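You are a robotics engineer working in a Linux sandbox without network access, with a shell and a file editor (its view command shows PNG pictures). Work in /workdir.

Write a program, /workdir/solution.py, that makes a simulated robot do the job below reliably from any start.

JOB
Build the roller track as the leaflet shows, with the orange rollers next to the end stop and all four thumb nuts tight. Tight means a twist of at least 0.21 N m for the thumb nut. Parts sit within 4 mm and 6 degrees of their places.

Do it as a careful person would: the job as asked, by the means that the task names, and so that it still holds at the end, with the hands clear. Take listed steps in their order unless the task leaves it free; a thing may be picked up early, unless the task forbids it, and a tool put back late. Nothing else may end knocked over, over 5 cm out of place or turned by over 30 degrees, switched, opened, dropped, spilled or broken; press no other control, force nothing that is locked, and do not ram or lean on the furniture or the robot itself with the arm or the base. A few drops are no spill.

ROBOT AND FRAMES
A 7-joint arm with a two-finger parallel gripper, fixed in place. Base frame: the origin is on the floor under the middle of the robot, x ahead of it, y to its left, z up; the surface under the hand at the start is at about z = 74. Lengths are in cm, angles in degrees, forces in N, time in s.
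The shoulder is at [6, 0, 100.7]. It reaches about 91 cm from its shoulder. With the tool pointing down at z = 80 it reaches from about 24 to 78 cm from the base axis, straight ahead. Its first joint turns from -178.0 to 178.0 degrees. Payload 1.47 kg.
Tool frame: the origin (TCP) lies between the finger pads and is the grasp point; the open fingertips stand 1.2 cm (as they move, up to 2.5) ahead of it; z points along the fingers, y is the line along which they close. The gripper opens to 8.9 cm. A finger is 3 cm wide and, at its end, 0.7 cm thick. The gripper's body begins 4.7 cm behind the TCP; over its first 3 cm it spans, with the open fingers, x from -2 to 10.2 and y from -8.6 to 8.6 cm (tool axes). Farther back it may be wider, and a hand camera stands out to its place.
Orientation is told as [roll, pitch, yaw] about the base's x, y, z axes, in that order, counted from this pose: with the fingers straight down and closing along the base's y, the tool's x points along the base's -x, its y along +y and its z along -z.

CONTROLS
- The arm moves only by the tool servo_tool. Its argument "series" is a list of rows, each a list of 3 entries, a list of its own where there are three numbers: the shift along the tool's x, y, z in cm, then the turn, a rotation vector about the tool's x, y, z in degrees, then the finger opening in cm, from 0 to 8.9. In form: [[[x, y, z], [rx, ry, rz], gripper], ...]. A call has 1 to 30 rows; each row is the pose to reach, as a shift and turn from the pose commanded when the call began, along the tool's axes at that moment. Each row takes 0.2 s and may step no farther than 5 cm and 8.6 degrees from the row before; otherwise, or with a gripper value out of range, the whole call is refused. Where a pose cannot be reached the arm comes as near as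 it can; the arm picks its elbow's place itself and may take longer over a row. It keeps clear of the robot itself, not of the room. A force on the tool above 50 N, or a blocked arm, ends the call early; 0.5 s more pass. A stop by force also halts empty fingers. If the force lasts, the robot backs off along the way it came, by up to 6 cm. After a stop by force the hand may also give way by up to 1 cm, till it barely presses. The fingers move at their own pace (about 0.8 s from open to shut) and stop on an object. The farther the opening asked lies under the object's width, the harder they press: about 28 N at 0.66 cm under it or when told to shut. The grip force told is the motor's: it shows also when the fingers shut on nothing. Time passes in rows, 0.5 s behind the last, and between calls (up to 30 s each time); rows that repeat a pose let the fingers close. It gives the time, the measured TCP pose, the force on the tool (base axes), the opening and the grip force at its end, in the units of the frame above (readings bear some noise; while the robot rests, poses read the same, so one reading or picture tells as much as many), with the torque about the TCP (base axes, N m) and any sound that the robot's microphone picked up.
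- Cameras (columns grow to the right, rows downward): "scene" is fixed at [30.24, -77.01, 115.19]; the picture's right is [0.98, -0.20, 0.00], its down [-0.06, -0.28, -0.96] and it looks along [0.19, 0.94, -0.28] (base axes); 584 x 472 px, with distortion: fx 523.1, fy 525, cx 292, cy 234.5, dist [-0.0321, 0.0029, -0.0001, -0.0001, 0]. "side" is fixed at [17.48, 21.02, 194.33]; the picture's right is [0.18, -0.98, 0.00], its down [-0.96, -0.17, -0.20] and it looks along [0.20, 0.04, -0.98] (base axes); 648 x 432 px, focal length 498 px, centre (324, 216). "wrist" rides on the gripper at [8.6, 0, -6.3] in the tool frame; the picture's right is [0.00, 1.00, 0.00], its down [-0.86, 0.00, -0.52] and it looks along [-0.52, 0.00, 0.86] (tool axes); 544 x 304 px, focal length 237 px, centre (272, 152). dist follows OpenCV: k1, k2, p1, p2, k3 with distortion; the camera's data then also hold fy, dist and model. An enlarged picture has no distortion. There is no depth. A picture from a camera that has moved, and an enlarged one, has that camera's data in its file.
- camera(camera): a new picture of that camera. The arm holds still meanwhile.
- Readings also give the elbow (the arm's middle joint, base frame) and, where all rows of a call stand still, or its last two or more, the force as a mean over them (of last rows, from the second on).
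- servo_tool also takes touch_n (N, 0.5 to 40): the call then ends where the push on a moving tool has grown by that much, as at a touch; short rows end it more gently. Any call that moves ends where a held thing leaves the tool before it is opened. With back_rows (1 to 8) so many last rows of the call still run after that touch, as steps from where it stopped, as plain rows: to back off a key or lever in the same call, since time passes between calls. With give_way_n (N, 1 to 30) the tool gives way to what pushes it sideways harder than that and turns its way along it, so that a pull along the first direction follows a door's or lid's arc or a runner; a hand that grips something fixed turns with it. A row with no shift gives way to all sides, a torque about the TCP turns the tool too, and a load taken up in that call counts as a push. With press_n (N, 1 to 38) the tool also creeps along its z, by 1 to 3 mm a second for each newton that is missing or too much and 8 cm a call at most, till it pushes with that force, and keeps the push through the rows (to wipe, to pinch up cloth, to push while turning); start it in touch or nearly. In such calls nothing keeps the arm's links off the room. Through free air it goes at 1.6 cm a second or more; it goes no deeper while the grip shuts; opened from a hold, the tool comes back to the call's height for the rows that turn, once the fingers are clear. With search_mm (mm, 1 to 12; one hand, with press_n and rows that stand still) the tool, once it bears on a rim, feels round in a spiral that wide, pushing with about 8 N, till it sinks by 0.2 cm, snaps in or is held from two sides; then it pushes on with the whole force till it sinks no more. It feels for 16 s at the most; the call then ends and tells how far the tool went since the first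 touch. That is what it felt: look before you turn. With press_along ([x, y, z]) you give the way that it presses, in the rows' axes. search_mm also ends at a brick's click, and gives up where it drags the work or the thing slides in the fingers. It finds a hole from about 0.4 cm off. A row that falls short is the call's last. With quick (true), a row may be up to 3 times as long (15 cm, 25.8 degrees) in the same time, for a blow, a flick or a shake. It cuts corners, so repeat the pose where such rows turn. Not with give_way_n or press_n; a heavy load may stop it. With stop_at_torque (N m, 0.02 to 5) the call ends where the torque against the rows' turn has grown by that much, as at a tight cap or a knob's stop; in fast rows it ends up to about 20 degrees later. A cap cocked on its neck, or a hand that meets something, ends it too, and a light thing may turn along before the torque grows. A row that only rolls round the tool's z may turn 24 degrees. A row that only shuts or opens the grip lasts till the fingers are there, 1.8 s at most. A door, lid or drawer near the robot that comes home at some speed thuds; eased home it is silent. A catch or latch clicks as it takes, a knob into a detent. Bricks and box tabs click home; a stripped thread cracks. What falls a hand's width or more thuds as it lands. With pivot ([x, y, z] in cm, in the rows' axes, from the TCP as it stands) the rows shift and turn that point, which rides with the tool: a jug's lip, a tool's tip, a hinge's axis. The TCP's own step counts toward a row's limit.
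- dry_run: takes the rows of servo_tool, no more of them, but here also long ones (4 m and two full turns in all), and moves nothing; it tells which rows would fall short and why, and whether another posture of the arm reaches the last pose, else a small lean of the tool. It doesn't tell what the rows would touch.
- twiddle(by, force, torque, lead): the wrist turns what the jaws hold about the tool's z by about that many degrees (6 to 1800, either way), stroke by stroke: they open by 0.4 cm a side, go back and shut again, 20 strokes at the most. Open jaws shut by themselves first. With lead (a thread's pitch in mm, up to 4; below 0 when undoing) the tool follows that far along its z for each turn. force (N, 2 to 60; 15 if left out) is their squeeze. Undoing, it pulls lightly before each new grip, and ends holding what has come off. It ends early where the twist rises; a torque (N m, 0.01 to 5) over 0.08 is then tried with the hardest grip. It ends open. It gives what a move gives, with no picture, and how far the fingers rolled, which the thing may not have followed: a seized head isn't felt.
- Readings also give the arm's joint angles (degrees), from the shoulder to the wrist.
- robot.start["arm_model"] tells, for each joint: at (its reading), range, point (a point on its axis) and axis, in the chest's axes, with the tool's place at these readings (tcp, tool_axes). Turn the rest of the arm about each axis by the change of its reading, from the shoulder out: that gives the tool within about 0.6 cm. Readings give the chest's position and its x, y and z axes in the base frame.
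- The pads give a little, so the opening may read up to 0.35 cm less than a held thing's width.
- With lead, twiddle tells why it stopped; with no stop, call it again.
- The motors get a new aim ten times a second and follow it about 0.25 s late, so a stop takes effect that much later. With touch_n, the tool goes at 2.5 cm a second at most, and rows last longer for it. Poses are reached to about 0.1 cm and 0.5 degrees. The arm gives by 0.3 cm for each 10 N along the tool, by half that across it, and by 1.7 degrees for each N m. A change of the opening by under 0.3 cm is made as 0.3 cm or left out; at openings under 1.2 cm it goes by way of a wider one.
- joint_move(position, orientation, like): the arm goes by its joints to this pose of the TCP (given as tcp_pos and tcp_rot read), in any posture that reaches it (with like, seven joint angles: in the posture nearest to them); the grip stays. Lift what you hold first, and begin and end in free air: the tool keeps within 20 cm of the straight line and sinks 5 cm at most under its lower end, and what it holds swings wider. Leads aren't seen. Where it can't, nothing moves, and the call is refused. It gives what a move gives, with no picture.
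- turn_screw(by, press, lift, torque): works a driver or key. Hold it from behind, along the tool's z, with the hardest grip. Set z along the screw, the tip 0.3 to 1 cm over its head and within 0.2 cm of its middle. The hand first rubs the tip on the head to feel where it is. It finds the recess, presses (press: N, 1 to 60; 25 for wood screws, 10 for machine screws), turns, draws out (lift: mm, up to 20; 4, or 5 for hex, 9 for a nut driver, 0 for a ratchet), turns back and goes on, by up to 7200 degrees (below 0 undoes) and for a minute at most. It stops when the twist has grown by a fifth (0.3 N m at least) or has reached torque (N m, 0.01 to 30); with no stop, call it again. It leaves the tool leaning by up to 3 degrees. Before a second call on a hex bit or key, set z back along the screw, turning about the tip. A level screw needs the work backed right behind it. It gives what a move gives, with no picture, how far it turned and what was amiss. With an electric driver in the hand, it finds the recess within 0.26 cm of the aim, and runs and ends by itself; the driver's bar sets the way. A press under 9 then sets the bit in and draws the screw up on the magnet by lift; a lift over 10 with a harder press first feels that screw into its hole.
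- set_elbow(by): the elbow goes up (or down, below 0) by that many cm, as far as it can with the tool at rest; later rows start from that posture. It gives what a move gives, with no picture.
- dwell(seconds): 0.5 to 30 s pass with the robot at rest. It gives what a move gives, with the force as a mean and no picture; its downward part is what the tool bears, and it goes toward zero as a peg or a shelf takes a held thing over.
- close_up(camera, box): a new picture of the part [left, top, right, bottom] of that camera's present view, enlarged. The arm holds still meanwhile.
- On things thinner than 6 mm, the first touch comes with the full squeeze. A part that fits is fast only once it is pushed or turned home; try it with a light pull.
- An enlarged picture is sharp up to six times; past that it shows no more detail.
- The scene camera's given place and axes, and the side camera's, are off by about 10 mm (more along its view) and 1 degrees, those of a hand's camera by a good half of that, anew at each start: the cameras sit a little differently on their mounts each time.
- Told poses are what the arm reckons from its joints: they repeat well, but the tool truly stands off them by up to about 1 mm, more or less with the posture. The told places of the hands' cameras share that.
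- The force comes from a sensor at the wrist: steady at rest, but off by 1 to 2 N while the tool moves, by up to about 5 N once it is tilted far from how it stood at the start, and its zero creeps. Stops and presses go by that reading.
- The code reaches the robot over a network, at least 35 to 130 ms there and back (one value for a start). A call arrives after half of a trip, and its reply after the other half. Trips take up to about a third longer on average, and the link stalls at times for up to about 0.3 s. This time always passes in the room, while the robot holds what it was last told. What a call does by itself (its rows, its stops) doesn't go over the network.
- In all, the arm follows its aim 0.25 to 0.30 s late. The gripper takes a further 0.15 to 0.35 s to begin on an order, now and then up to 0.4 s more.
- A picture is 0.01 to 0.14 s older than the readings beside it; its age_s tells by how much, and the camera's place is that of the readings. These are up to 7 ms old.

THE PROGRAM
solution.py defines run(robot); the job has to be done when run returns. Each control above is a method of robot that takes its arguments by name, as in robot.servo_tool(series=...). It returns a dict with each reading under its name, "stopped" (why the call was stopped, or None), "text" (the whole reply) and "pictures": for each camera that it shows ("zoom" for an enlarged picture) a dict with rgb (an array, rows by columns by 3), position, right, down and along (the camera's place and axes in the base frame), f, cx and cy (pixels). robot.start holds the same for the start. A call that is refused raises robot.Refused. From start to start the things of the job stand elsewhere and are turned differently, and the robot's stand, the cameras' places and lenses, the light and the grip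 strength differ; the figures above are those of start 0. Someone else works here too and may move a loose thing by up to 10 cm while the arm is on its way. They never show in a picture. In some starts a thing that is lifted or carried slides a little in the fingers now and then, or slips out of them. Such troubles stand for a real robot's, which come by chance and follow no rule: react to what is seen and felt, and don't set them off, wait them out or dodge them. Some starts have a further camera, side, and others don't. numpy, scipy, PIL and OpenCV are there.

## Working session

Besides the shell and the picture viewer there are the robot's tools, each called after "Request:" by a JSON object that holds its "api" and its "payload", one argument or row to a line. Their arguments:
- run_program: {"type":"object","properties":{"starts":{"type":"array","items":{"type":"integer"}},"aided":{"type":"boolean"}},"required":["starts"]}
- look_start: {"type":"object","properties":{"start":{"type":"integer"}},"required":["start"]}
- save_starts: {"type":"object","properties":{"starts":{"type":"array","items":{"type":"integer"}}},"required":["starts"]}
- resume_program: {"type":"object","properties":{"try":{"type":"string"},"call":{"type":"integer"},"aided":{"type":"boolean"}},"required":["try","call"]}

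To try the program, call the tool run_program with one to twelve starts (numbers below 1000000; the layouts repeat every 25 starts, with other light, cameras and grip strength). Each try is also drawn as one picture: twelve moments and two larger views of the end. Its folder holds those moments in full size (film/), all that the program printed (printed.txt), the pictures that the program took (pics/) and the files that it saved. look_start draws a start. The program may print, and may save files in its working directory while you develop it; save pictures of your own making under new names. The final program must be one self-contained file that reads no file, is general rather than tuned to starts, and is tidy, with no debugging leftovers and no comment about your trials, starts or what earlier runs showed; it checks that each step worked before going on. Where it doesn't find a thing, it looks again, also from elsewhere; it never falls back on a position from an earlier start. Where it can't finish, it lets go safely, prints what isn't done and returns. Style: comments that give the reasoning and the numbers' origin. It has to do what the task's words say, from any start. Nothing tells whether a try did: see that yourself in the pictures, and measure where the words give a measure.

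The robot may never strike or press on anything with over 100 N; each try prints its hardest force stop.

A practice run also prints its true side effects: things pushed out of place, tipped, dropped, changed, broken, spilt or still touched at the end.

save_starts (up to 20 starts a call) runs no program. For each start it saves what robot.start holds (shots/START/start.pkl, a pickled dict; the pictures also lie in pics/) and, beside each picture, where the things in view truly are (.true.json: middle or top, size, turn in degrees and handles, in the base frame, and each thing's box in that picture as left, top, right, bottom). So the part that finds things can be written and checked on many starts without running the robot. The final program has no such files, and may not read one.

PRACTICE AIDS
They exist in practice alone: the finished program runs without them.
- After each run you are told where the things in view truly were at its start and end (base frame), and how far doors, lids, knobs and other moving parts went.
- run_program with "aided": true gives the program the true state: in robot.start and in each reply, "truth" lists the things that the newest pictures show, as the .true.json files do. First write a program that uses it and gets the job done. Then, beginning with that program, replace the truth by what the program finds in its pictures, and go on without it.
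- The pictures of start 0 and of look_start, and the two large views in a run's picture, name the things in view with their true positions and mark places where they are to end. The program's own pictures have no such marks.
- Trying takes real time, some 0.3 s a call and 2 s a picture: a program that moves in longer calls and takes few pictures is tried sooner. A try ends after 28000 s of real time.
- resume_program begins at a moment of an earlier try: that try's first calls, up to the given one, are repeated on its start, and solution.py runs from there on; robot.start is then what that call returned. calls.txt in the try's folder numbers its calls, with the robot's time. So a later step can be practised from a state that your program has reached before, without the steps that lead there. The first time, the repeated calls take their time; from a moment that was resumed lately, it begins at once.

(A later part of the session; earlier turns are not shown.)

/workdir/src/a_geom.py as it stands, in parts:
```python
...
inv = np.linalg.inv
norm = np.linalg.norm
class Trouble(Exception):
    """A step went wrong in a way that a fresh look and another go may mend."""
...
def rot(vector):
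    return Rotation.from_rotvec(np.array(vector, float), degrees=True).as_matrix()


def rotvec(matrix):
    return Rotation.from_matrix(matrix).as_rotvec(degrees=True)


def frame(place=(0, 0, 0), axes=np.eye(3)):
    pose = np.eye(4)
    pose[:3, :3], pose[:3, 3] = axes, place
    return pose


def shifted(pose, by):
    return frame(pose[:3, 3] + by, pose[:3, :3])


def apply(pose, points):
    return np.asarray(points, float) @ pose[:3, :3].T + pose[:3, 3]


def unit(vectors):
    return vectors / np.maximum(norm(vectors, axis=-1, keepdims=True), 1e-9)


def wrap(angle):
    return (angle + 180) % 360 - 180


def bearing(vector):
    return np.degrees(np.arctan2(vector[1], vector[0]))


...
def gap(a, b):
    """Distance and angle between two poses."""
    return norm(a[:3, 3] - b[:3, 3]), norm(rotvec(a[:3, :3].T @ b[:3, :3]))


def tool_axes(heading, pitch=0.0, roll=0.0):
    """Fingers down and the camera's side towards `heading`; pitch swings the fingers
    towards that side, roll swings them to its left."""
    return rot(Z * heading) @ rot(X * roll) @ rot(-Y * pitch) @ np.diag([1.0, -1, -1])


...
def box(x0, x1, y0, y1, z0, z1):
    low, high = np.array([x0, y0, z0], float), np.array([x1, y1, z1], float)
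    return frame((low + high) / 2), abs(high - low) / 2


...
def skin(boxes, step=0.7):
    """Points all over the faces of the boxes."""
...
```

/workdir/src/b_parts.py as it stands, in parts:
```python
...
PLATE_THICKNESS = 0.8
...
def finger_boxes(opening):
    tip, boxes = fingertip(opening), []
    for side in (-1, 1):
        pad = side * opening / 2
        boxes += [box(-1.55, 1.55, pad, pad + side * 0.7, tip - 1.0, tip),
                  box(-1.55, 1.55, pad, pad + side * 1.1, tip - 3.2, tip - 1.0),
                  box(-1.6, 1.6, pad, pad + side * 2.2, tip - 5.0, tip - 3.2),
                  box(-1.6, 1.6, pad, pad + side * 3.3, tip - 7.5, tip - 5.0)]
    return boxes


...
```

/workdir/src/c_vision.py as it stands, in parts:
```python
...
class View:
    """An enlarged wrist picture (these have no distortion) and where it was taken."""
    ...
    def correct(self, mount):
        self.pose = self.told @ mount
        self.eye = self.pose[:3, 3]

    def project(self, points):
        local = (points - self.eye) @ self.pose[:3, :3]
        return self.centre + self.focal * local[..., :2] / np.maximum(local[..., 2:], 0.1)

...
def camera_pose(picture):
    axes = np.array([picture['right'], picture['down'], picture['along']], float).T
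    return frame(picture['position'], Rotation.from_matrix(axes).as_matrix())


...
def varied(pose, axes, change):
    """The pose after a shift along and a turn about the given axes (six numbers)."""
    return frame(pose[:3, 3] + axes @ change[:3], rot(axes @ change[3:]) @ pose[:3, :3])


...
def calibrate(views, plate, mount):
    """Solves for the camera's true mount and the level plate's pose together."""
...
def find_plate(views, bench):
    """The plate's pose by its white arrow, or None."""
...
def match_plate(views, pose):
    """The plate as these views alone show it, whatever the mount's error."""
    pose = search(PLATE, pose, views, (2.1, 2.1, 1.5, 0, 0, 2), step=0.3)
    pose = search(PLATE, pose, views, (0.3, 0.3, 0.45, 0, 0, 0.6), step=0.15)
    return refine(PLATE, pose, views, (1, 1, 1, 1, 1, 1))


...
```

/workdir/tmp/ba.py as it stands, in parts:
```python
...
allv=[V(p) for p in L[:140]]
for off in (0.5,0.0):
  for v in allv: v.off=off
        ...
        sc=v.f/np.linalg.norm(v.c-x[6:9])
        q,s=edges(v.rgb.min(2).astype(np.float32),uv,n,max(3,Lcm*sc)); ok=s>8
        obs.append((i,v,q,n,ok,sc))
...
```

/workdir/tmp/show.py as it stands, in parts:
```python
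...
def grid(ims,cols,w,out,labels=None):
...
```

```bash
cd /workdir/src; cat > d_arm.py <<'EOF'

# ---------------------------------------------------------------- moving

class Arm:
    """The arm in base-frame poses.  Rows count from the commanded pose, so that is kept."""

    def __init__(self, robot):
        self.robot, self.reading = robot, robot.start
        self.model = {key: np.array(value) for key, value in robot.start['arm_model'].items()}
        self.chest = frame(robot.start['chest position'], np.array(robot.start['chest axes']).T)
        self.rest = frame(self.model['tcp'], Rotation.from_matrix(self.model['tool_axes'].T).as_matrix())
        self.shoulder = apply(self.chest, self.model['point'][1])
        self.aim = self.chest @ self.rest
        self.opening = min(8.9, self.width)
        self.tool_to_camera = inv(self.aim) @ camera_pose(robot.start['pictures']['wrist'])
        self.mount = np.eye(4)  # from the camera's told pose to its true one

    @property
    def pose(self):
        turn = Rotation.from_euler('xyz', self.reading['tcp_rot'], degrees=True).as_matrix()
        return frame(self.reading['tcp_pos'], turn @ np.diag([-1.0, 1, -1]))

    @property
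    def width(self):
        return self.reading['gripper_width']

    @property
    def force(self):
        return np.array(self.reading['force'])

    @property
    def moment(self):
        return np.array(self.reading['moment'])

    def outward(self, place):
        return bearing(place - self.shoulder)

    def swing(self, pose):
        """The camera's heading, counted from straight away from the robot.  The last joint
        ends 175 degrees either way from there."""
        return wrap(bearing(pose[:3, 0]) - self.outward(pose[:3, 3]))

    def joints_for(self, pose):
        """Joint angles with the elbow up and over the line to the hand, or None."""
        goal = inv(self.chest) @ pose
        joints = np.array([self.outward(pose[:3, 3]), 20, 0, 90, 0, 65, -self.swing(pose)])
        for _ in range(40):
            chain, axes, pivots = np.eye(4), [], []
            turns = Rotation.from_rotvec(self.model['axis'] * (joints - self.model['at'])[:, None], degrees=True)
            for axis, pivot, turn in zip(self.model['axis'], self.model['point'], turns.as_matrix()):
                axes.append(chain[:3, :3] @ axis)
                pivots.append(apply(chain, pivot))
                chain = chain @ frame(pivot - turn @ pivot, turn)
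            tool = chain @ self.rest
            error = np.r_[(goal - tool)[:3, 3] / 30, np.radians(rotvec(goal[:3, :3] @ tool[:3, :3].T))]
            if norm(error) < 1e-3:
                low, high = self.model['range'].T
                return joints if ((joints > low + 5) & (joints < high - 5)).all() else None
            jacobian = np.c_[np.cross(axes, tool[:3, 3] - pivots) / 30, axes].T
            step = jacobian.T @ np.linalg.solve(jacobian @ jacobian.T + 0.002 * np.eye(6), error)
            joints = joints + np.degrees(step) * min(1, 0.4 / norm(step))
        return None

    def reaches(self, pose, spare=1.2):
        """Whether the pose has reach to spare and keeps the wrist bent (straight, it is singular)."""
        if abs(self.swing(pose)) > 140:
            return False
        joints = self.joints_for(shifted(pose, spare * unit(pose[:3, 3] - self.shoulder)))
        return joints is not None and joints[5] > 22

    def between(self, start, end, step):
        """Poses along a straight line; the hand turns the way that its last joint allows."""
        turn = wrap(self.outward(end[:3, 3]) - self.outward(start[:3, 3])) + self.swing(end) - self.swing(start)
        lean = rotvec(start[:3, :3].T @ rot(-Z * turn) @ end[:3, :3])
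        way = end[:3, 3] - start[:3, 3]
        count = int(np.ceil(max(norm(way) / step, (abs(turn) + norm(lean)) / min(8.0, 2.5 * step), 1e-6)))
        return [frame(start[:3, 3] + way * k, rot(Z * turn * k) @ start[:3, :3] @ rot(lean * k))
                for k in np.arange(1, count + 1) / count]

    def path(self, goals, step):
        return [pose for a, b in zip([self.aim, *goals], goals) for pose in self.between(a, b, step)]

    def follow(self, poses, **options):
        """Runs through the poses, one a row.  Tells why it stopped early, if it did."""
        while poses:
            rows = []
            for pose in poses[:30]:
                change = inv(self.aim) @ pose
                rows.append([change[:3, 3].tolist(), rotvec(change[:3, :3]).tolist(), float(self.opening)])
                if norm(rows[-1][1]) > 160:
                    break
            self.reading = self.robot.servo_tool(series=rows, **options)
            if self.reading['stopped']:
                self.aim = self.pose
                return self.reading['stopped']
            self.aim, poses = poses[len(rows) - 1], poses[len(rows):]
        return None

    def move(self, *goals, step=3.5, **options):
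        """Through free air and to rest: the last pose is held while the arm catches up."""
        stopped = self.follow(self.path(goals, step) + [goals[-1]] * 3, **options)
        distance, angle = gap(self.pose, goals[-1])
        if stopped or distance > 0.5 or angle > 2:
            self.aim = self.pose
            raise Trouble(stopped or 'the arm fell short')

    def grip(self, opening):
        self.opening = opening
        self.follow([self.aim] * 4)

    def unwind(self, pose):
        """To a pose high in free air, with the joints in their plain posture."""
        turn = Rotation.from_matrix(pose[:3, :3] @ np.diag([-1.0, 1, -1])).as_euler('xyz', degrees=True)
        self.reading = self.robot.joint_move(position=pose[:3, 3].tolist(), orientation=turn.tolist(),
                                             like=self.joints_for(pose).tolist())
        self.aim = pose
        self.move(pose)

    def facing(self, target, distance, heading, pitch):
        """The tool pose from which the camera looks at the target."""
        axes = tool_axes(heading, pitch)
        return frame(target - axes @ (self.tool_to_camera[:3, 3] + distance * self.tool_to_camera[:3, 2]), axes)

    def picture(self, left, top, right, bottom):
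        reply = self.robot.close_up(camera='wrist', box=[float(v) for v in (left, top, right, bottom)])
        return View(reply['pictures']['zoom'], self.mount, self.tool_to_camera, self.width)

    def panorama(self):
        """All that the camera sees, in four pictures at twice the detail."""
        height, width = self.robot.start['pictures']['wrist']['rgb'].shape[:2]
        return [self.picture(x * width, y * height, (x + 0.52) * width, (y + 0.52) * height)
                for x in (0, 0.48) for y in (0, 0.48)]

    def close_up(self, points):
        """A picture just large enough for those of the points that are in sight."""
        whole = View({**self.robot.start['pictures']['wrist']}, self.mount, self.tool_to_camera, self.width)
        whole.told = self.pose @ self.tool_to_camera
        whole.correct(self.mount)
        pixels = np.clip(whole.project(points), 0, whole.size)
        half = whole.size * np.clip((np.ptp(pixels, axis=0) / whole.size).max() + 0.03, 1 / 5, 1) / 2
        middle = np.clip((pixels.min(0) + pixels.max(0)) / 2, half, whole.size - half)
        return self.picture(*(middle - half), *(middle + half))

EOF
cat > e_job0.py <<'EOF'

class Job:
    def __init__(self, robot):
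        self.arm = Arm(robot)
        self.bench = 74.0  # as told; the calibration measures it
        self.plate = None
        self.parts = []

    def locate_plate(self):
        arm = self.arm
        arm.opening = 0.8  # nearly shut, the fingers hide least
        arm.move(shifted(arm.aim, Z * max(2, self.bench + 42 - arm.aim[2, 3])))
        for k, heading in enumerate((10, -30, 50, -70, 90)):
            target = np.r_[(arm.shoulder + 52 * rot(Z * heading)[:, 0])[:2], self.bench]
            pose = arm.facing(target, 52, heading, 31)
            arm.move(pose) if k else arm.unwind(pose)
            plate = find_plate([arm.close_up(np.array([target - 99, target + 99, target + [99, -99, 0], target + [-99, 99, 0]]))], self.bench)
            if plate is not None:
                break
        plate = frame([*plate[:2, 3], self.bench + PLATE_THICKNESS], rot(Z * bearing(plate[:3, 0])))
        views, away = [], arm.outward(plate[:3, 3])
        for distance, swing, pitch in ((42, 0, 25), (34, 100, 25), (27, 65, 0), (27, 0, 0), (27, -65, 0), (34, -100, 25)):
            arm.move(arm.facing(plate[:3, 3], distance, away + swing, pitch))
            pair = [arm.close_up(apply(plate, skin([box(0, x, -11, 11, 0, 3)], 9))) for x in (-18, 18)]
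            seen, quality = match_plate(pair, plate)
            print('calib', quality, seen[:3, 3], arm.reading['joint angles'])
            views += pair
            self.obs = getattr(self, 'obs', []) + [(pair[0].told, inv(pair[0].pose) @ seen)]
        def unpack(v):
            return varied(plate, np.eye(3), np.r_[v[6:9], 0, 0, v[9]]), frame(v[:3], rot(v[3:6]))
        marks = skin([box(-15, 15, -8, 8, 0, 1)], 15)
        def misses(v):
            p, m = unpack(v)
            return np.concatenate([(apply(t @ m @ s, marks) - apply(p, marks)).ravel() for t, s in self.obs] + [0.03 * v[:6]])
        sol = least_squares(misses, np.zeros(10), loss='soft_l1', f_scale=0.05)
        plate, arm.mount = unpack(sol.x)
        print('pose-level', plate[:3, 3], rotvec(plate[:3, :3]), sol.x[:6], np.median(abs(sol.fun)))
        for v in views: v.correct(arm.mount)
        self.plate, arm.mount, miss = calibrate(views, plate, arm.mount)
        print('edge-level', self.plate[:3, 3], rotvec(self.plate[:3, :3]), arm.mount[:3, 3], rotvec(arm.mount[:3, :3]), miss)
        self.bench = self.plate[2, 3] - PLATE_THICKNESS

def run(robot):
    import pickle
    np.set_printoptions(suppress=True, precision=3, linewidth=170)
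    job = Job(robot); arm = job.arm
    job.locate_plate()
    out = dict(plate=job.plate, truth=robot.start['truth'], views=[], mount=arm.mount)
    for x in (36, 0, -36):
        target = apply(job.plate, [x, 0, -0.8])
        for pitch in (31, 38, 45):
            pose = arm.facing(target, 47, bearing(job.plate[:3, 1]), pitch)
            if arm.reaches(pose): break
        arm.move(pose); print(x, pitch, arm.reading['joint angles'], np.round(arm.joints_for(pose)))
        for v in arm.panorama():
            d = dict(v.__dict__); d['rgb'] = v.rgb.astype(np.uint8); out['views'].append(d)
    out['hand'] = []
    S = robot.start['pictures']['scene']
    def szoom(Xw, k):
        v = np.array([S['right'], S['down'], S['along']]) @ (Xw - S['position']); u = S['cx'] + S['f'] * v[0] / v[2]; w = S['cy'] + S['f'] * v[1] / v[2]
        H, W = S['rgb'].shape[:2]; u = np.clip(u, W/k/2, W-W/k/2); w = np.clip(w, H/k/2, H-H/k/2)
        return dict(robot.close_up(camera='scene', box=[float(t) for t in (u-W/k/2, w-H/k/2, u+W/k/2, w+H/k/2)])['pictures']['zoom'])
    if abs(S['position'][0] + 1.29) < .1:
        P = np.array([45, 15, 100.]); b = bearing(S['position'] - P)
        for h, g in ((b, 3.3), (b, 8.9), (b - 90, 3.3)):
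            arm.opening = g; arm.move(frame(P, tool_axes(h))); arm.grip(g)
            out['hand'].append((szoom(P + [0, 0, 1], 6), arm.pose, g)); out['hand'].append((szoom(P + [0, 0, 6], 2.5), arm.pose, g))
    pickle.dump(out, open('survey.pkl', 'wb'))
EOF
cd ..; cat src/a_geom.py src/b_parts.py src/c_vision.py src/d_arm.py src/e_job0.py > solution.py
```

```text
(no output)
```

Request:
{"api": "run_program", "payload": {
  "starts": [2,1],
  "aided": true
}}

```text
start 2: the program ran to its end; ended at 61 s after 49 calls; force stops 0; side effects: none; picture: runs/006_start2/film.png
truly, at the start (base frame, cm): slotted side rail middle [63.1, 14.5, 75.8], turned 179.0 degrees; guide bar middle [62.5, 25.2, 74.8], turned 0.0 degrees; slotted side rail middle [63.3, 19.2, 75.8], turned 0.0 degrees; guide bar middle [58.5, 38.4, 74.8], turned 146.0 degrees; steel roller middle [49.4, -44.7, 76.2], turned 0.0 degrees; steel roller middle [60.2, -45.5, 76.2], turned 0.0 degrees; steel roller middle [65.6, -45.8, 76.2], turned 0.0 degrees; steel roller middle [76.4, -46.5, 76.2], turned 0.0 degrees; brake roller middle [54.8, -45.1, 76.2], turned 0.0 degrees; brake roller middle [71.0, -46.2, 76.2], turned 0.0 degrees; spacer sleeve middle [50.9, 7.5, 75.5], turned -76.0 degrees; spacer sleeve middle [42.7, -10.1, 75.5], turned 160.0 degrees; spacer sleeve middle [51.3, -26.2, 75.5], turned 17.0 degrees; spacer sleeve middle [54.9, -8.9, 75.5], turned 0.0 degrees; end stop middle [50.0, -31.8, 77.1], turned -91.0 degrees; thumb nut middle [53.4, -1.2, 74.8], turned -147.0 degrees
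truly, at the end (base frame, cm): slotted side rail middle [63.1, 14.5, 75.8], turned 179.0 degrees; guide bar middle [62.5, 25.2, 74.8], turned 0.0 degrees; slotted side rail middle [63.3, 19.2, 75.8], turned 0.0 degrees; guide bar middle [58.5, 38.4, 74.8], turned 146.0 degrees; steel roller middle [49.4, -44.7, 76.2], turned 0.0 degrees; steel roller middle [60.2, -45.5, 76.2], turned 0.0 degrees; steel roller middle [65.6, -45.8, 76.2], turned 0.0 degrees; steel roller middle [76.4, -46.5, 76.2], turned 0.0 degrees; brake roller middle [54.8, -45.1, 76.2], turned 0.0 degrees; brake roller middle [71.0, -46.2, 76.2], turned 0.0 degrees; spacer sleeve middle [50.9, 7.5, 75.5], turned -76.0 degrees; spacer sleeve middle [42.7, -10.1, 75.5], turned 160.0 degrees; spacer sleeve middle [51.3, -26.2, 75.5], turned 17.0 degrees; spacer sleeve middle [54.9, -8.9, 75.5], turned 0.0 degrees; end stop middle [50.0, -31.8, 77.1], turned -91.0 degrees; thumb nut middle [53.4, -1.2, 74.8], turned -147.0 degrees
calib 0.9681908548707754 [68.948 -8.72  74.595] [-0.1, 10.1, -8.6, 96.5, 2.3, 48.5, -1.9]
calib 0.9806201550387597 [68.113 -8.736 74.549] [-21.4, 44.1, 6.4, 51.2, 19.2, 93.0, -109.0]
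calib 0.9534883720930233 [68.393 -8.678 74.486] [0.1, 41.2, -5.8, 66.6, 3.8, 72.5, -62.7]
calib 0.8809523809523809 [68.805 -8.806 74.472] [-0.6, 51.6, -15.6, 49.8, 12.4, 80.0, -4.9]
calib 0.8366013071895425 [68.867 -9.194 74.452] [5.9, 44.1, -29.7, 66.5, 21.1, 74.3, 50.5]
calib 0.9476923076923077 [68.704 -9.54  74.556] [22.9, 49.6, -43.8, 52.2, 7.0, 91.3, 97.8]
pose-level [68.505 -9.072 74.727] [  0.      0.    -89.925] [ 0.098  0.277 -0.103 -0.167  0.438 -0.514] 0.013967583417595186
edge-level [68.501 -9.076 74.747] [ -0.    -0.   -90.08] [ 0.109  0.288 -0.094] [-0.156  0.414 -0.364] 0.021962136657694947
36 38 [-31.3, 27.3, -23.1, 72.1, 44.3, 62.0, -63.9] [-52.  26.   6.  73.  29.  57. -57.]
0 31 [0.7, -0.5, -10.9, 105.6, 7.1, 44.5, -14.0] [-11.  -0.   1. 106.   8.  44. -14.]
-36 31 [21.5, 12.3, 8.5, 88.9, -20.9, 53.2, 38.3] [ 31.  12.  -3.  89. -18.  52.  36.]

start 1: the program ran to its end; ended at 46 s after 37 calls; force stops 0; side effects: none; picture: runs/006_start1/film.png
truly, at the start (base frame, cm): slotted side rail middle [62.5, 18.5, 75.8], turned 0.0 degrees; guide bar middle [60.8, 31.6, 74.8], turned 0.0 degrees; slotted side rail middle [59.9, 23.7, 75.8], turned 6.0 degrees; guide bar middle [60.3, 36.6, 74.8], turned 1.0 degrees; steel roller middle [54.6, -42.2, 76.2], turned 0.0 degrees; steel roller middle [65.4, -42.1, 76.2], turned 0.0 degrees; steel roller middle [70.8, -42.0, 76.2], turned 0.0 degrees; steel roller middle [81.6, -41.9, 76.2], turned 0.0 degrees; brake roller middle [60.0, -42.1, 76.2], turned 0.0 degrees; brake roller middle [76.2, -42.0, 76.2], turned 0.0 degrees; spacer sleeve middle [51.7, -5.8, 75.5], turned -60.0 degrees; spacer sleeve middle [54.1, 10.8, 75.5], turned 81.0 degrees; spacer sleeve middle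 [48.5, -16.9, 75.5], turned -112.0 degrees; spacer sleeve middle [52.0, -27.8, 75.5], turned -49.0 degrees; end stop middle [49.8, -11.7, 77.1], turned -97.0 degrees; thumb nut middle [46.5, 11.3, 74.8], turned -57.0 degrees
truly, at the end (base frame, cm): slotted side rail middle [62.5, 18.5, 75.8], turned 0.0 degrees; guide bar middle [60.8, 31.6, 74.8], turned 0.0 degrees; slotted side rail middle [59.9, 23.7, 75.8], turned 6.0 degrees; guide bar middle [60.3, 36.6, 74.8], turned 1.0 degrees; steel roller middle [54.6, -42.2, 76.2], turned 0.0 degrees; steel roller middle [65.4, -42.1, 76.2], turned 0.0 degrees; steel roller middle [70.8, -42.0, 76.2], turned 0.0 degrees; steel roller middle [81.6, -41.9, 76.2], turned 0.0 degrees; brake roller middle [60.0, -42.1, 76.2], turned 0.0 degrees; brake roller middle [76.2, -42.0, 76.2], turned 0.0 degrees; spacer sleeve middle [51.7, -5.8, 75.5], turned -60.0 degrees; spacer sleeve middle [54.1, 10.8, 75.5], turned 81.0 degrees; spacer sleeve middle [48.5, -16.9, 75.5], turned -112.0 degrees; spacer sleeve middle [52.0, -27.8, 75.5], turned -49.0 degrees; end stop middle [49.8, -11.7, 77.1], turned -97.0 degrees; thumb nut middle [46.5, 11.3, 74.8], turned -57.0 degrees
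calib 0.9776876267748479 [68.269 -4.158 75.497] [3.0, 8.4, -7.5, 98.6, 1.9, 48.3, -1.4]
calib 0.9735099337748344 [68.734 -4.13  75.512] [-17.5, 39.9, 5.7, 58.3, 20.0, 90.2, -110.3]
calib 0.9561643835616438 [68.831 -3.928 75.502] [4.3, 38.4, -5.7, 71.3, 3.6, 70.4, -62.5]
calib 0.8795411089866156 [68.702 -4.249 75.56 ] [4.5, 48.0, -15.9, 56.3, 12.0, 77.2, -4.9]
calib 0.8758169934640523 [68.329 -4.266 75.513] [10.8, 41.6, -29.8, 70.8, 20.3, 72.5, 50.0]
calib 0.9779179810725552 [68.309 -3.743 75.507] [29.3, 46.4, -44.0, 58.1, 5.6, 88.8, 98.3]
pose-level [68.501 -3.975 74.748] [  0.      0.    -89.889] [-0.376 -0.035  0.751  0.388  0.247 -0.181] 0.008164811380094505
edge-level [68.497 -3.974 74.779] [  0.      0.    -89.857] [-0.384 -0.014  0.745] [ 0.414  0.264 -0.211] 0.018171051864617715
36 31 [-26.6, 31.6, -21.9, 61.8, 34.8, 67.4, -50.8] [-42.  30.   4.  62.  19.  64. -44.]
0 31 [5.9, -1.9, -10.3, 107.5, 2.7, 43.3, -6.0] [ -5.  -2.   0. 107.   4.  44.  -7.]
-36 31 [30.9, 17.6, 3.3, 81.4, -21.5, 56.3, 41.9] [ 36.  18.  -3.  81. -19.  56.  40.]
```

```bash
cd /workdir; cat > tmp/t2.py <<'EOF'
import pickle,sys,time
sys.path.insert(0,'tmp'); from show import grid
for f in ('a_geom','b_parts','c_vision'): exec(open(f'src/{f}.py').read())
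D=pickle.load(open('runs/006_start2/survey.pkl','rb'))
ims=[]
# rectify onto the tool's plane that faces the scene camera
for k,(p,T,g) in enumerate(D['hand']):
    v=View(p,np.eye(4),np.eye(4),0); R=4.5*2 if k%2==0 else 16; zc=-3 if k%2==0 else -8
    ppc=500/(2*R); a=np.arange(-R,R,1/ppc); U,W=np.meshgrid(a,a+zc)
    P=np.stack([0*U+1.5,U,W],-1) if k<4 else np.stack([U,0*U,W],-1)
    uv=v.project(apply(T,P)).astype(np.float32); im=cv2.remap(v.rgb,uv,None,cv2.INTER_LINEAR); im=((im/255)**.55*255).astype(np.uint8)
    ax=1 if k<4 else 0
    for B,h in finger_boxes(g)+HAND:
        c=B[:3,3]; cv2.rectangle(im,(int((c[ax]-h[ax]+R)*ppc),int((c[2]-h[2]-zc+R)*ppc)),(int((c[ax]+h[ax]+R)*ppc),int((c[2]+h[2]-zc+R)*ppc)),(0,255,0),1)
    ims.append(im)
grid([ims[i] for i in (0,2,4,1,3,5)],3,500,'tmp/g.png')
EOF
python3 tmp/t2.py
```

```text
(no output)
```

View /workdir/tmp/g.png

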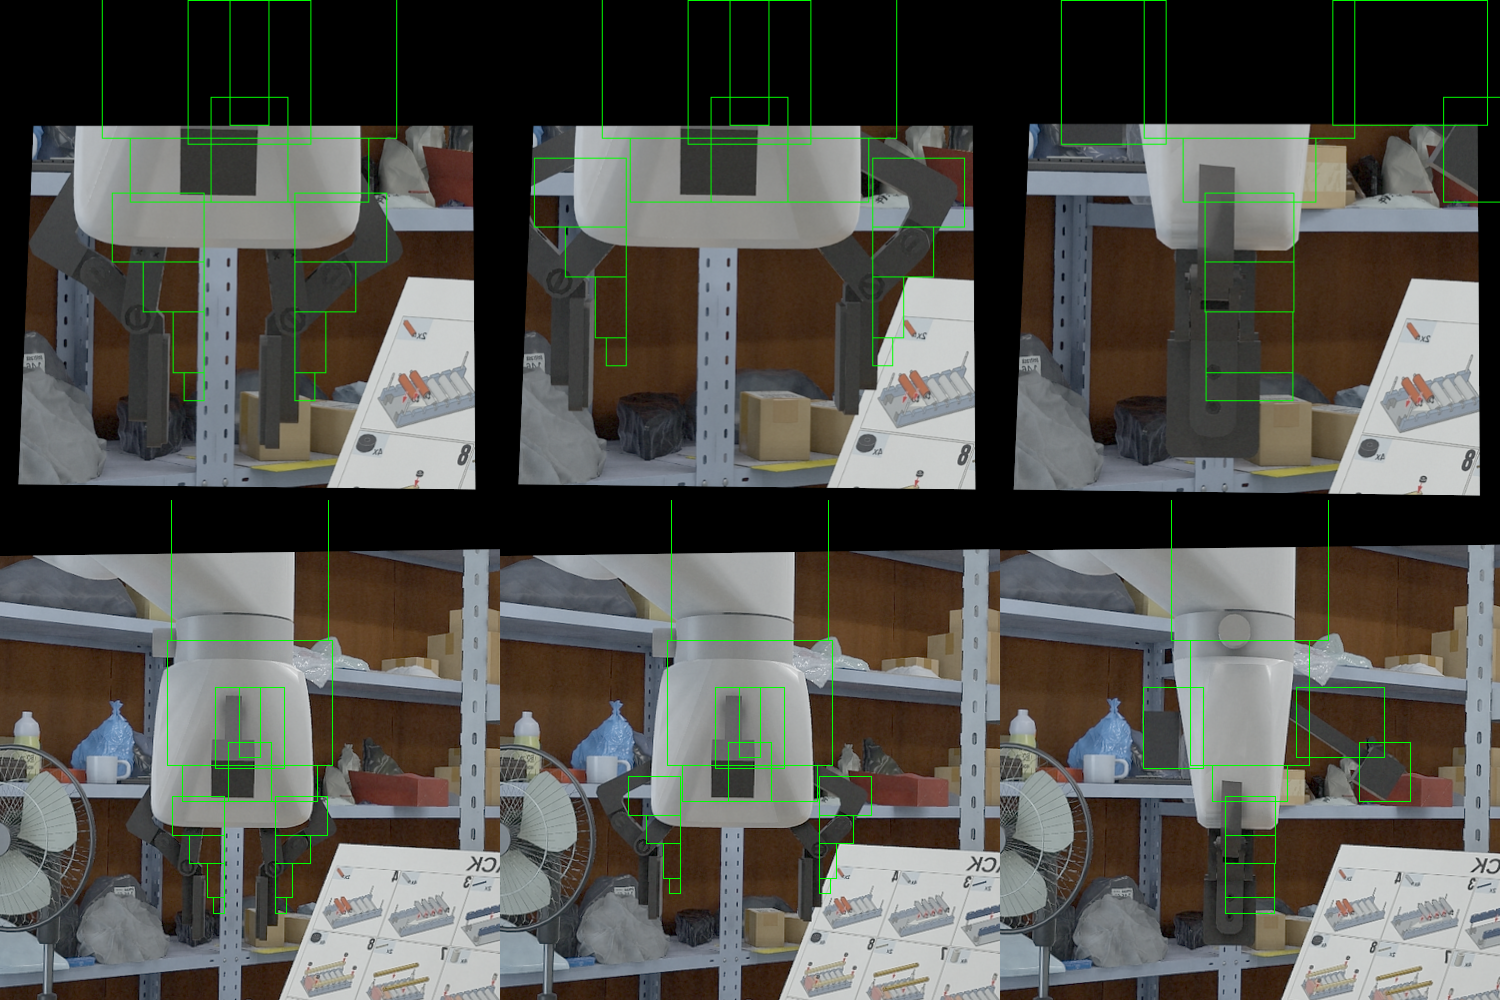

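```bash
cd /workdir; python3 - <<'EOF'
s=open('src/b_parts.py').read()
a=s.index("        boxes += [box(-1.55"); 
s=s[:a]+'''        boxes += [box(-1.6, 1.6, pad, pad + side * 0.7, tip - 0.9, tip),
                  box(-1.6, 1.6, pad, pad + side * 1.35, tip - 4.0, tip - 0.9),
                  box(-1.6, 1.6, pad, pad + side * 2.3, tip - 5.0, tip - 4.0),
                  box(-1.2, 1.2, pad, pad + side * 3.6, tip - 6.0, tip - 5.0),
                  box(-1.0, 1.0, pad, pad + side * 5.1, tip - 9.0, tip - 6.0)]
    return boxes


HAND = [box(-2.7, 2.7, -5.2, 5.2, -8.0, -4.7), box(-3.8, 3.8, -5.2, 5.2, -15.0, -8.0),
        box(7.5, 11.8, -1.5, 1.5, -10.8, -5.8),  # the camera
        box(3.0, 8.6, -0.7, 0.7, -13.0, -8.5),  # its stalk
        box(-6.0, -3.0, -2.5, 2.5, -12.5, -8.2),  # the box on the other side
        box(-5.0, 5.0, -5.0, 5.0, -28.0, -15.0)]  # the wrist

'''
open('src/b_parts.py','w').write(s)
s=open('src/e_job0.py').read()
s=s.replace('''for distance, swing, pitch in ((42, 0, 25), (34, 100, 25), (27, 65, 0), (27, 0, 0), (27, -65, 0), (34, -100, 25)):
            arm.move(arm.facing(plate[:3, 3], distance, away + swing, pitch))''','''for along, distance, swing, pitch in ((-14, 36, 0, 25), (4, 34, 100, 28), (-4, 27, 70, 0), (-10, 26, 0, 0), (10, 26, 0, 0), (4, 27, -70, 0), (-4, 34, -100, 28), (14, 36, 0, 25)):
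            arm.move(arm.facing(apply(plate, along * X), distance, away + swing, pitch))''')
s=s.replace("print('calib', quality, seen[:3, 3], arm.reading['joint angles'])","")
s=s.replace("        def unpack(v):","        self.cal = views\n        def unpack(v):")
a=s.index("    out['hand'] = []")
s=s[:a]+'''    def pack(v):
        d = dict(v.__dict__); d['rgb'] = v.rgb.astype(np.uint8); return d
    out['cal'] = [pack(v) for v in job.cal]
    arm.opening = 4.0
    arm.move(frame(apply(job.plate, [0, 0, 14]), tool_axes(bearing(job.plate[:3, 1]))))
    arm.grip(4.0)
    out['fing'] = pack(arm.close_up(apply(arm.pose, skin([box(-1.6, 1.6, -2.8, 2.8, -1.5, 2.4)], 9)))); out['w'] = arm.width
    pickle.dump(out, open('survey.pkl', 'wb'))
'''
s=s.replace("; print(x, pitch, arm.reading['joint angles'], np.round(arm.joints_for(pose)))","").replace("print('pose-level', plate[:3, 3], rotvec(plate[:3, :3]), sol.x[:6], np.median(abs(sol.fun)))","")
open('src/e_job0.py','w').write(s)
EOF
cat src/a_geom.py src/b_parts.py src/c_vision.py src/d_arm.py src/e_job0.py > solution.py
sed -e "s/v.rgb.min(2).astype(np.float32)/((v.rgb.min(2)\/255.)**2.2*255).astype(np.float32)/" tmp/ba.py | sed -e "s/for off in (0.5,0.0)/for off in (0.5,)/; s/np.save.*//" > tmp/ba_lin.py; python3 tmp/ba_lin.py | head -4
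```

```text
0.5 [ 4.1000e-02  4.9800e-01 -1.0810e+00  2.1400e-01  3.1600e-01  3.6500e-01
  6.3548e+01 -7.0740e+00  7.4807e+01 -9.0100e+01  3.9920e+00  2.0071e+01
  9.2100e-01  2.7190e+00  1.6300e-01] rms 0.015825536929988823
0:f 0.025 1:a 0.022 2:t 0.022 3:h 0.023 10:f 0.022 11:a 0.021 12:t 0.007 13:h 0.015 20:f 0.018 21:a 0.018 22:t 0.030 23:h 0.015 30:f 0.020 31:a 0.010 32:t 0.006 33:h 0.020 40:f 0.010 41:a 0.009 42:t 0.001 43:h 0.010 50:f 0.040 51:a 0.036 52:t 0.036 53:h 0.040 60:f 0.018 61:a 0.014 62:t 0.004 63:h 0.012 70:f 0.036 71:a 0.028 72:t 0.039 73:h 0.021 80:f 0.023 81:a 0.027 82:t 0.007 83:h 0.024 90:f 0.017 91:a 0.013 92:t 0.012 93:h 0.015 100:f 0.017 101:a 0.016 102:t 0.005 103:h 0.021 110:f 0.013 111:a 0.007 112:t 0.001 113:h 0.007 120:f 0.010 121:a 0.004 122:t 0.010 123:h 0.011 130:f 0.009 131:a 0.013 132:t 0.040 133:h 0.011
```

Request:
{"api": "run_program", "payload": {
  "starts": [0,3,4,5,6,8],
  "aided": true
}}

```text
start 0: the program ran to its end; ended at 57 s after 46 calls; force stops 0; side effects: none; picture: runs/007_start0/film.png
truly, at the start (base frame, cm): slotted side rail middle [22.8, 70.9, 75.8], turned 40.0 degrees; guide bar middle [25.1, 54.0, 74.8], turned 46.0 degrees; slotted side rail middle [26.9, 48.7, 75.8], turned 47.0 degrees; guide bar middle [22.5, 60.8, 74.8], turned 44.0 degrees; steel roller middle [69.9, -10.3, 76.2], turned 0.0 degrees; steel roller middle [74.0, -0.4, 76.2], turned 0.0 degrees; steel roller middle [76.1, 4.6, 76.2], turned 0.0 degrees; steel roller middle [80.2, 14.6, 76.2], turned 0.0 degrees; brake roller middle [71.9, -5.3, 76.2], turned 0.0 degrees; brake roller middle [78.1, 9.6, 76.2], turned 0.0 degrees; spacer sleeve middle [20.8, 28.8, 75.5], turned -58.0 degrees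; spacer sleeve middle [37.2, 15.3, 75.5], turned -129.0 degrees; spacer sleeve middle [34.8, 25.6, 75.5], turned 39.0 degrees; spacer sleeve middle [54.3, 6.1, 75.5], turned -62.0 degrees; end stop middle [47.7, 7.7, 77.1], turned -44.0 degrees; thumb nut middle [20.1, 34.0, 74.8], turned 136.0 degrees
truly, at the end (base frame, cm): slotted side rail middle [22.8, 70.9, 75.8], turned 40.0 degrees; guide bar middle [25.1, 54.0, 74.8], turned 46.0 degrees; slotted side rail middle [26.9, 48.7, 75.8], turned 47.0 degrees; guide bar middle [22.5, 60.8, 74.8], turned 44.0 degrees; steel roller middle [69.9, -10.3, 76.2], turned 0.0 degrees; steel roller middle [74.0, -0.4, 76.2], turned 0.0 degrees; steel roller middle [76.1, 4.6, 76.2], turned 0.0 degrees; steel roller middle [80.2, 14.6, 76.2], turned 0.0 degrees; brake roller middle [71.9, -5.3, 76.2], turned 0.0 degrees; brake roller middle [78.1, 9.6, 76.2], turned 0.0 degrees; spacer sleeve middle [20.8, 28.8, 75.5], turned -58.0 degrees; spacer sleeve middle [37.2, 15.3, 75.5], turned -129.0 degrees; spacer sleeve middle [34.8, 25.6, 75.5], turned 39.0 degrees; spacer sleeve middle [54.3, 6.1, 75.5], turned -62.0 degrees; end stop middle [47.7, 7.7, 77.1], turned -44.0 degrees; thumb nut middle [20.1, 34.0, 74.8], turned 136.0 degrees
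edge-level [51.332 31.425 74.803] [  0.      0.    -45.082] [-0.042  0.066  0.993] [-0.133 -0.39  -0.103] 0.021873698179756092

start 3: the program crashed; ended at 15 s after 8 calls; force stops 0; side effects: none; picture: runs/007_start3/film.png
truly, at the start (base frame, cm): slotted side rail middle [71.2, 29.6, 75.8], turned -1.0 degrees; guide bar middle [64.0, 40.4, 74.8], turned 0.0 degrees; slotted side rail middle [75.9, 34.7, 75.8], turned -179.0 degrees; guide bar middle [68.5, 51.9, 74.8], turned 28.0 degrees; steel roller middle [56.9, -33.2, 76.2], turned 0.0 degrees; steel roller middle [67.6, -31.7, 76.2], turned 0.0 degrees; steel roller middle [73.0, -31.0, 76.2], turned 0.0 degrees; steel roller middle [83.7, -29.5, 76.2], turned 0.0 degrees; brake roller middle [62.3, -32.4, 76.2], turned 0.0 degrees; brake roller middle [78.4, -30.2, 76.2], turned 0.0 degrees; spacer sleeve middle [48.1, -3.0, 75.5], turned -176.0 degrees; spacer sleeve middle [61.7, -15.6, 75.5], turned 156.0 degrees; spacer sleeve middle [59.9, 23.7, 75.5], turned 38.0 degrees; spacer sleeve middle [68.4, -14.5, 75.5], turned -103.0 degrees; end stop middle [55.3, -11.1, 77.1], turned 11.0 degrees; thumb nut middle [51.8, 23.1, 74.8], turned 15.0 degrees
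truly, at the end (base frame, cm): slotted side rail middle [71.2, 29.6, 75.8], turned -1.0 degrees; guide bar middle [64.0, 40.4, 74.8], turned 0.0 degrees; slotted side rail middle [75.9, 34.7, 75.8], turned -179.0 degrees; guide bar middle [68.5, 51.9, 74.8], turned 28.0 degrees; steel roller middle [56.9, -33.2, 76.2], turned 0.0 degrees; steel roller middle [67.6, -31.7, 76.2], turned 0.0 degrees; steel roller middle [73.0, -31.0, 76.2], turned 0.0 degrees; steel roller middle [83.7, -29.5, 76.2], turned 0.0 degrees; brake roller middle [62.3, -32.4, 76.2], turned 0.0 degrees; brake roller middle [78.4, -30.2, 76.2], turned 0.0 degrees; spacer sleeve middle [48.1, -3.0, 75.5], turned -176.0 degrees; spacer sleeve middle [61.7, -15.6, 75.5], turned 156.0 degrees; spacer sleeve middle [59.9, 23.7, 75.5], turned 38.0 degrees; spacer sleeve middle [68.4, -14.5, 75.5], turned -103.0 degrees; end stop middle [55.3, -11.1, 77.1], turned 11.0 degrees; thumb nut middle [51.8, 23.1, 74.8], turned 15.0 degrees
Traceback (most recent call last):
  File "solution.py", line 737, in run
    job.locate_plate()
    ~~~~~~~~~~~~~~~~^^
  File "solution.py", line 712, in locate_plate
    arm.move(arm.facing(apply(plate, along * X), distance, away + swing, pitch))
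    ~~~~~~~~^^^^^^^^^^^^^^^^^^^^^^^^^^^^^^^^^^^^^^^^^^^^^^^^^^^^^^^^^^^^^^^^^^^^
  File "solution.py", line 651, in move
    raise Trouble(stopped or 'the arm fell short')
<run_path>.Trouble: the arm fell short

start 4: the program crashed; ended at 15 s after 8 calls; force stops 0; side effects: none; picture: runs/007_start4/film.png
truly, at the start (base frame, cm): slotted side rail middle [60.7, 8.7, 75.8], turned 6.0 degrees; guide bar middle [62.6, 20.0, 74.8], turned 1.0 degrees; slotted side rail middle [70.5, 15.5, 75.8], turned 0.0 degrees; guide bar middle [63.8, 26.3, 74.8], turned -7.0 degrees; steel roller middle [49.4, -53.4, 76.2], turned 0.0 degrees; steel roller middle [60.1, -51.9, 76.2], turned 0.0 degrees; steel roller middle [65.4, -51.1, 76.2], turned 0.0 degrees; steel roller middle [76.1, -49.6, 76.2], turned 0.0 degrees; brake roller middle [54.7, -52.6, 76.2], turned 0.0 degrees; brake roller middle [70.8, -50.3, 76.2], turned 0.0 degrees; spacer sleeve middle [48.3, -10.5, 75.5], turned 86.0 degrees; spacer sleeve middle [42.4, -2.8, 75.5], turned 151.0 degrees; spacer sleeve middle [54.7, -3.2, 75.5], turned -63.0 degrees; spacer sleeve middle [53.0, -33.5, 75.5], turned 9.0 degrees; end stop middle [49.9, -27.1, 77.1], turned 75.0 degrees; thumb nut middle [47.9, 1.1, 74.8], turned 143.0 degrees
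truly, at the end (base frame, cm): slotted side rail middle [60.7, 8.7, 75.8], turned 6.0 degrees; guide bar middle [62.6, 20.0, 74.8], turned 1.0 degrees; slotted side rail middle [70.5, 15.5, 75.8], turned 0.0 degrees; guide bar middle [63.8, 26.3, 74.8], turned -7.0 degrees; steel roller middle [49.4, -53.4, 76.2], turned 0.0 degrees; steel roller middle [60.1, -51.9, 76.2], turned 0.0 degrees; steel roller middle [65.4, -51.1, 76.2], turned 0.0 degrees; steel roller middle [76.1, -49.6, 76.2], turned 0.0 degrees; brake roller middle [54.7, -52.6, 76.2], turned 0.0 degrees; brake roller middle [70.8, -50.3, 76.2], turned 0.0 degrees; spacer sleeve middle [48.3, -10.5, 75.5], turned 86.0 degrees; spacer sleeve middle [42.4, -2.8, 75.5], turned 151.0 degrees; spacer sleeve middle [54.7, -3.2, 75.5], turned -63.0 degrees; spacer sleeve middle [53.0, -33.5, 75.5], turned 9.0 degrees; end stop middle [49.9, -27.1, 77.1], turned 75.0 degrees; thumb nut middle [47.9, 1.1, 74.8], turned 143.0 degrees
Traceback (most recent call last):
  File "solution.py", line 737, in run
    job.locate_plate()
    ~~~~~~~~~~~~~~~~^^
  File "solution.py", line 712, in locate_plate
    arm.move(arm.facing(apply(plate, along * X), distance, away + swing, pitch))
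    ~~~~~~~~^^^^^^^^^^^^^^^^^^^^^^^^^^^^^^^^^^^^^^^^^^^^^^^^^^^^^^^^^^^^^^^^^^^^
  File "solution.py", line 651, in move
    raise Trouble(stopped or 'the arm fell short')
<run_path>.Trouble: the arm fell short

start 5: the program ran to its end; ended at 59 s after 46 calls; force stops 0; side effects: none; picture: runs/007_start5/film.png
truly, at the start (base frame, cm): slotted side rail middle [63.1, 14.7, 75.8], turned 178.0 degrees; guide bar middle [62.5, 40.1, 74.8], turned 172.0 degrees; slotted side rail middle [55.8, 20.2, 75.8], turned 1.0 degrees; guide bar middle [72.6, 29.0, 74.8], turned 0.0 degrees; steel roller middle [51.3, -37.6, 76.2], turned 0.0 degrees; steel roller middle [62.0, -39.0, 76.2], turned 0.0 degrees; steel roller middle [67.4, -39.7, 76.2], turned 0.0 degrees; steel roller middle [78.1, -41.2, 76.2], turned 0.0 degrees; brake roller middle [56.7, -38.3, 76.2], turned 0.0 degrees; brake roller middle [72.7, -40.5, 76.2], turned 0.0 degrees; spacer sleeve middle [51.4, 32.5, 75.5], turned 109.0 degrees; spacer sleeve middle [48.9, 8.5, 75.5], turned -21.0 degrees; spacer sleeve middle [42.7, -38.5, 75.5], turned 176.0 degrees; spacer sleeve middle [40.6, -19.0, 75.5], turned 94.0 degrees; end stop middle [45.5, -23.5, 77.1], turned 0.0 degrees; thumb nut middle [42.2, 9.6, 74.8], turned -162.0 degrees
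truly, at the end (base frame, cm): slotted side rail middle [63.1, 14.7, 75.8], turned 178.0 degrees; guide bar middle [62.5, 40.1, 74.8], turned 172.0 degrees; slotted side rail middle [55.8, 20.2, 75.8], turned 1.0 degrees; guide bar middle [72.6, 29.0, 74.8], turned 0.0 degrees; steel roller middle [51.3, -37.6, 76.2], turned 0.0 degrees; steel roller middle [62.0, -39.0, 76.2], turned 0.0 degrees; steel roller middle [67.4, -39.7, 76.2], turned 0.0 degrees; steel roller middle [78.1, -41.2, 76.2], turned 0.0 degrees; brake roller middle [56.7, -38.3, 76.2], turned 0.0 degrees; brake roller middle [72.7, -40.5, 76.2], turned 0.0 degrees; spacer sleeve middle [51.4, 32.5, 75.5], turned 109.0 degrees; spacer sleeve middle [48.9, 8.5, 75.5], turned -21.0 degrees; spacer sleeve middle [42.7, -38.5, 75.5], turned 176.0 degrees; spacer sleeve middle [40.6, -19.0, 75.5], turned 94.0 degrees; end stop middle [45.5, -23.5, 77.1], turned 0.0 degrees; thumb nut middle [42.2, 9.6, 74.8], turned -162.0 degrees
edge-level [63.562 -9.07  74.801] [  0.      0.    -89.994] [ 0.076  0.491 -1.057] [0.194 0.281 0.296] 0.030272532904069928

start 6: the program ran to its end; ended at 58 s after 46 calls; force stops 0; side effects: none; picture: runs/007_start6/film.png
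truly, at the start (base frame, cm): slotted side rail middle [59.5, 25.6, 75.8], turned -4.0 degrees; guide bar middle [63.2, 36.3, 74.8], turned 3.0 degrees; slotted side rail middle [69.6, 48.4, 75.8], turned -172.0 degrees; guide bar middle [63.9, 41.9, 74.8], turned 1.0 degrees; steel roller middle [54.6, -41.5, 76.2], turned 0.0 degrees; steel roller middle [64.4, -37.0, 76.2], turned 0.0 degrees; steel roller middle [69.3, -34.7, 76.2], turned 0.0 degrees; steel roller middle [79.1, -30.2, 76.2], turned 0.0 degrees; brake roller middle [59.5, -39.3, 76.2], turned 0.0 degrees; brake roller middle [74.2, -32.4, 76.2], turned 0.0 degrees; spacer sleeve middle [45.4, -7.0, 75.5], turned 116.0 degrees; spacer sleeve middle [59.8, 30.8, 75.5], turned 27.0 degrees; spacer sleeve middle [55.0, 19.2, 75.5], turned -170.0 degrees; spacer sleeve middle [53.0, 0.1, 75.5], turned -4.0 degrees; end stop middle [52.2, -14.9, 77.1], turned -22.0 degrees; thumb nut middle [50.6, 17.1, 74.8], turned -97.0 degrees
truly, at the end (base frame, cm): slotted side rail middle [59.5, 25.6, 75.8], turned -4.0 degrees; guide bar middle [63.2, 36.3, 74.8], turned 3.0 degrees; slotted side rail middle [69.6, 48.4, 75.8], turned -172.0 degrees; guide bar middle [63.9, 41.9, 74.8], turned 1.0 degrees; steel roller middle [54.6, -41.5, 76.2], turned 0.0 degrees; steel roller middle [64.4, -37.0, 76.2], turned 0.0 degrees; steel roller middle [69.3, -34.7, 76.2], turned 0.0 degrees; steel roller middle [79.1, -30.2, 76.2], turned 0.0 degrees; brake roller middle [59.5, -39.3, 76.2], turned 0.0 degrees; brake roller middle [74.2, -32.4, 76.2], turned 0.0 degrees; spacer sleeve middle [45.4, -7.0, 75.5], turned 116.0 degrees; spacer sleeve middle [59.8, 30.8, 75.5], turned 27.0 degrees; spacer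 sleeve middle [55.0, 19.2, 75.5], turned -170.0 degrees; spacer sleeve middle [53.0, 0.1, 75.5], turned -4.0 degrees; end stop middle [52.2, -14.9, 77.1], turned -22.0 degrees; thumb nut middle [50.6, 17.1, 74.8], turned -97.0 degrees
edge-level [68.494  0.986 74.774] [ -0.     -0.    -90.076] [ 0.184  0.373 -0.186] [-0.045  0.29   0.395] 0.023418529876959342

start 8: the program ran to its end; ended at 59 s after 46 calls; force stops 0; side effects: none; picture: runs/007_start8/film.png
truly, at the start (base frame, cm): slotted side rail middle [58.9, 24.7, 75.8], turned 178.0 degrees; guide bar middle [64.2, 35.4, 74.8], turned 1.0 degrees; slotted side rail middle [68.5, 29.6, 75.8], turned 2.0 degrees; guide bar middle [57.9, 40.7, 74.8], turned 1.0 degrees; steel roller middle [53.2, -33.7, 76.2], turned 180.0 degrees; steel roller middle [63.8, -35.7, 76.2], turned 180.0 degrees; steel roller middle [69.1, -36.7, 76.2], turned 180.0 degrees; steel roller middle [79.7, -38.7, 76.2], turned 180.0 degrees; brake roller middle [58.5, -34.7, 76.2], turned 180.0 degrees; brake roller middle [74.4, -37.7, 76.2], turned 180.0 degrees; spacer sleeve middle [47.3, 46.3, 75.5], turned 41.0 degrees; spacer sleeve middle [49.6, -2.7, 75.5], turned 48.0 degrees; spacer sleeve middle [45.2, -11.2, 75.5], turned 55.0 degrees; spacer sleeve middle [55.3, -20.1, 75.5], turned -76.0 degrees; end stop middle [41.1, -26.4, 77.1], turned 147.0 degrees; thumb nut middle [39.8, 19.1, 74.8], turned -79.0 degrees
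truly, at the end (base frame, cm): slotted side rail middle [58.9, 24.7, 75.8], turned 178.0 degrees; guide bar middle [64.2, 35.4, 74.8], turned 1.0 degrees; slotted side rail middle [68.5, 29.6, 75.8], turned 2.0 degrees; guide bar middle [57.9, 40.7, 74.8], turned 1.0 degrees; steel roller middle [53.2, -33.7, 76.2], turned 180.0 degrees; steel roller middle [63.8, -35.7, 76.2], turned 180.0 degrees; steel roller middle [69.1, -36.7, 76.2], turned 180.0 degrees; steel roller middle [79.7, -38.7, 76.2], turned 180.0 degrees; brake roller middle [58.5, -34.7, 76.2], turned 180.0 degrees; brake roller middle [74.4, -37.7, 76.2], turned 180.0 degrees; spacer sleeve middle [47.3, 46.3, 75.5], turned 41.0 degrees; spacer sleeve middle [49.6, -2.7, 75.5], turned 48.0 degrees; spacer sleeve middle [45.2, -11.2, 75.5], turned 55.0 degrees; spacer sleeve middle [55.3, -20.1, 75.5], turned -76.0 degrees; end stop middle [41.1, -26.4, 77.1], turned 147.0 degrees; thumb nut middle [39.8, 19.1, 74.8], turned -79.0 degrees
edge-level [63.559  0.897 74.802] [ -0.     -0.    -90.129] [ 0.09  -0.298  0.534] [-0.25  -0.027  0.811] 0.020841922523306588
```

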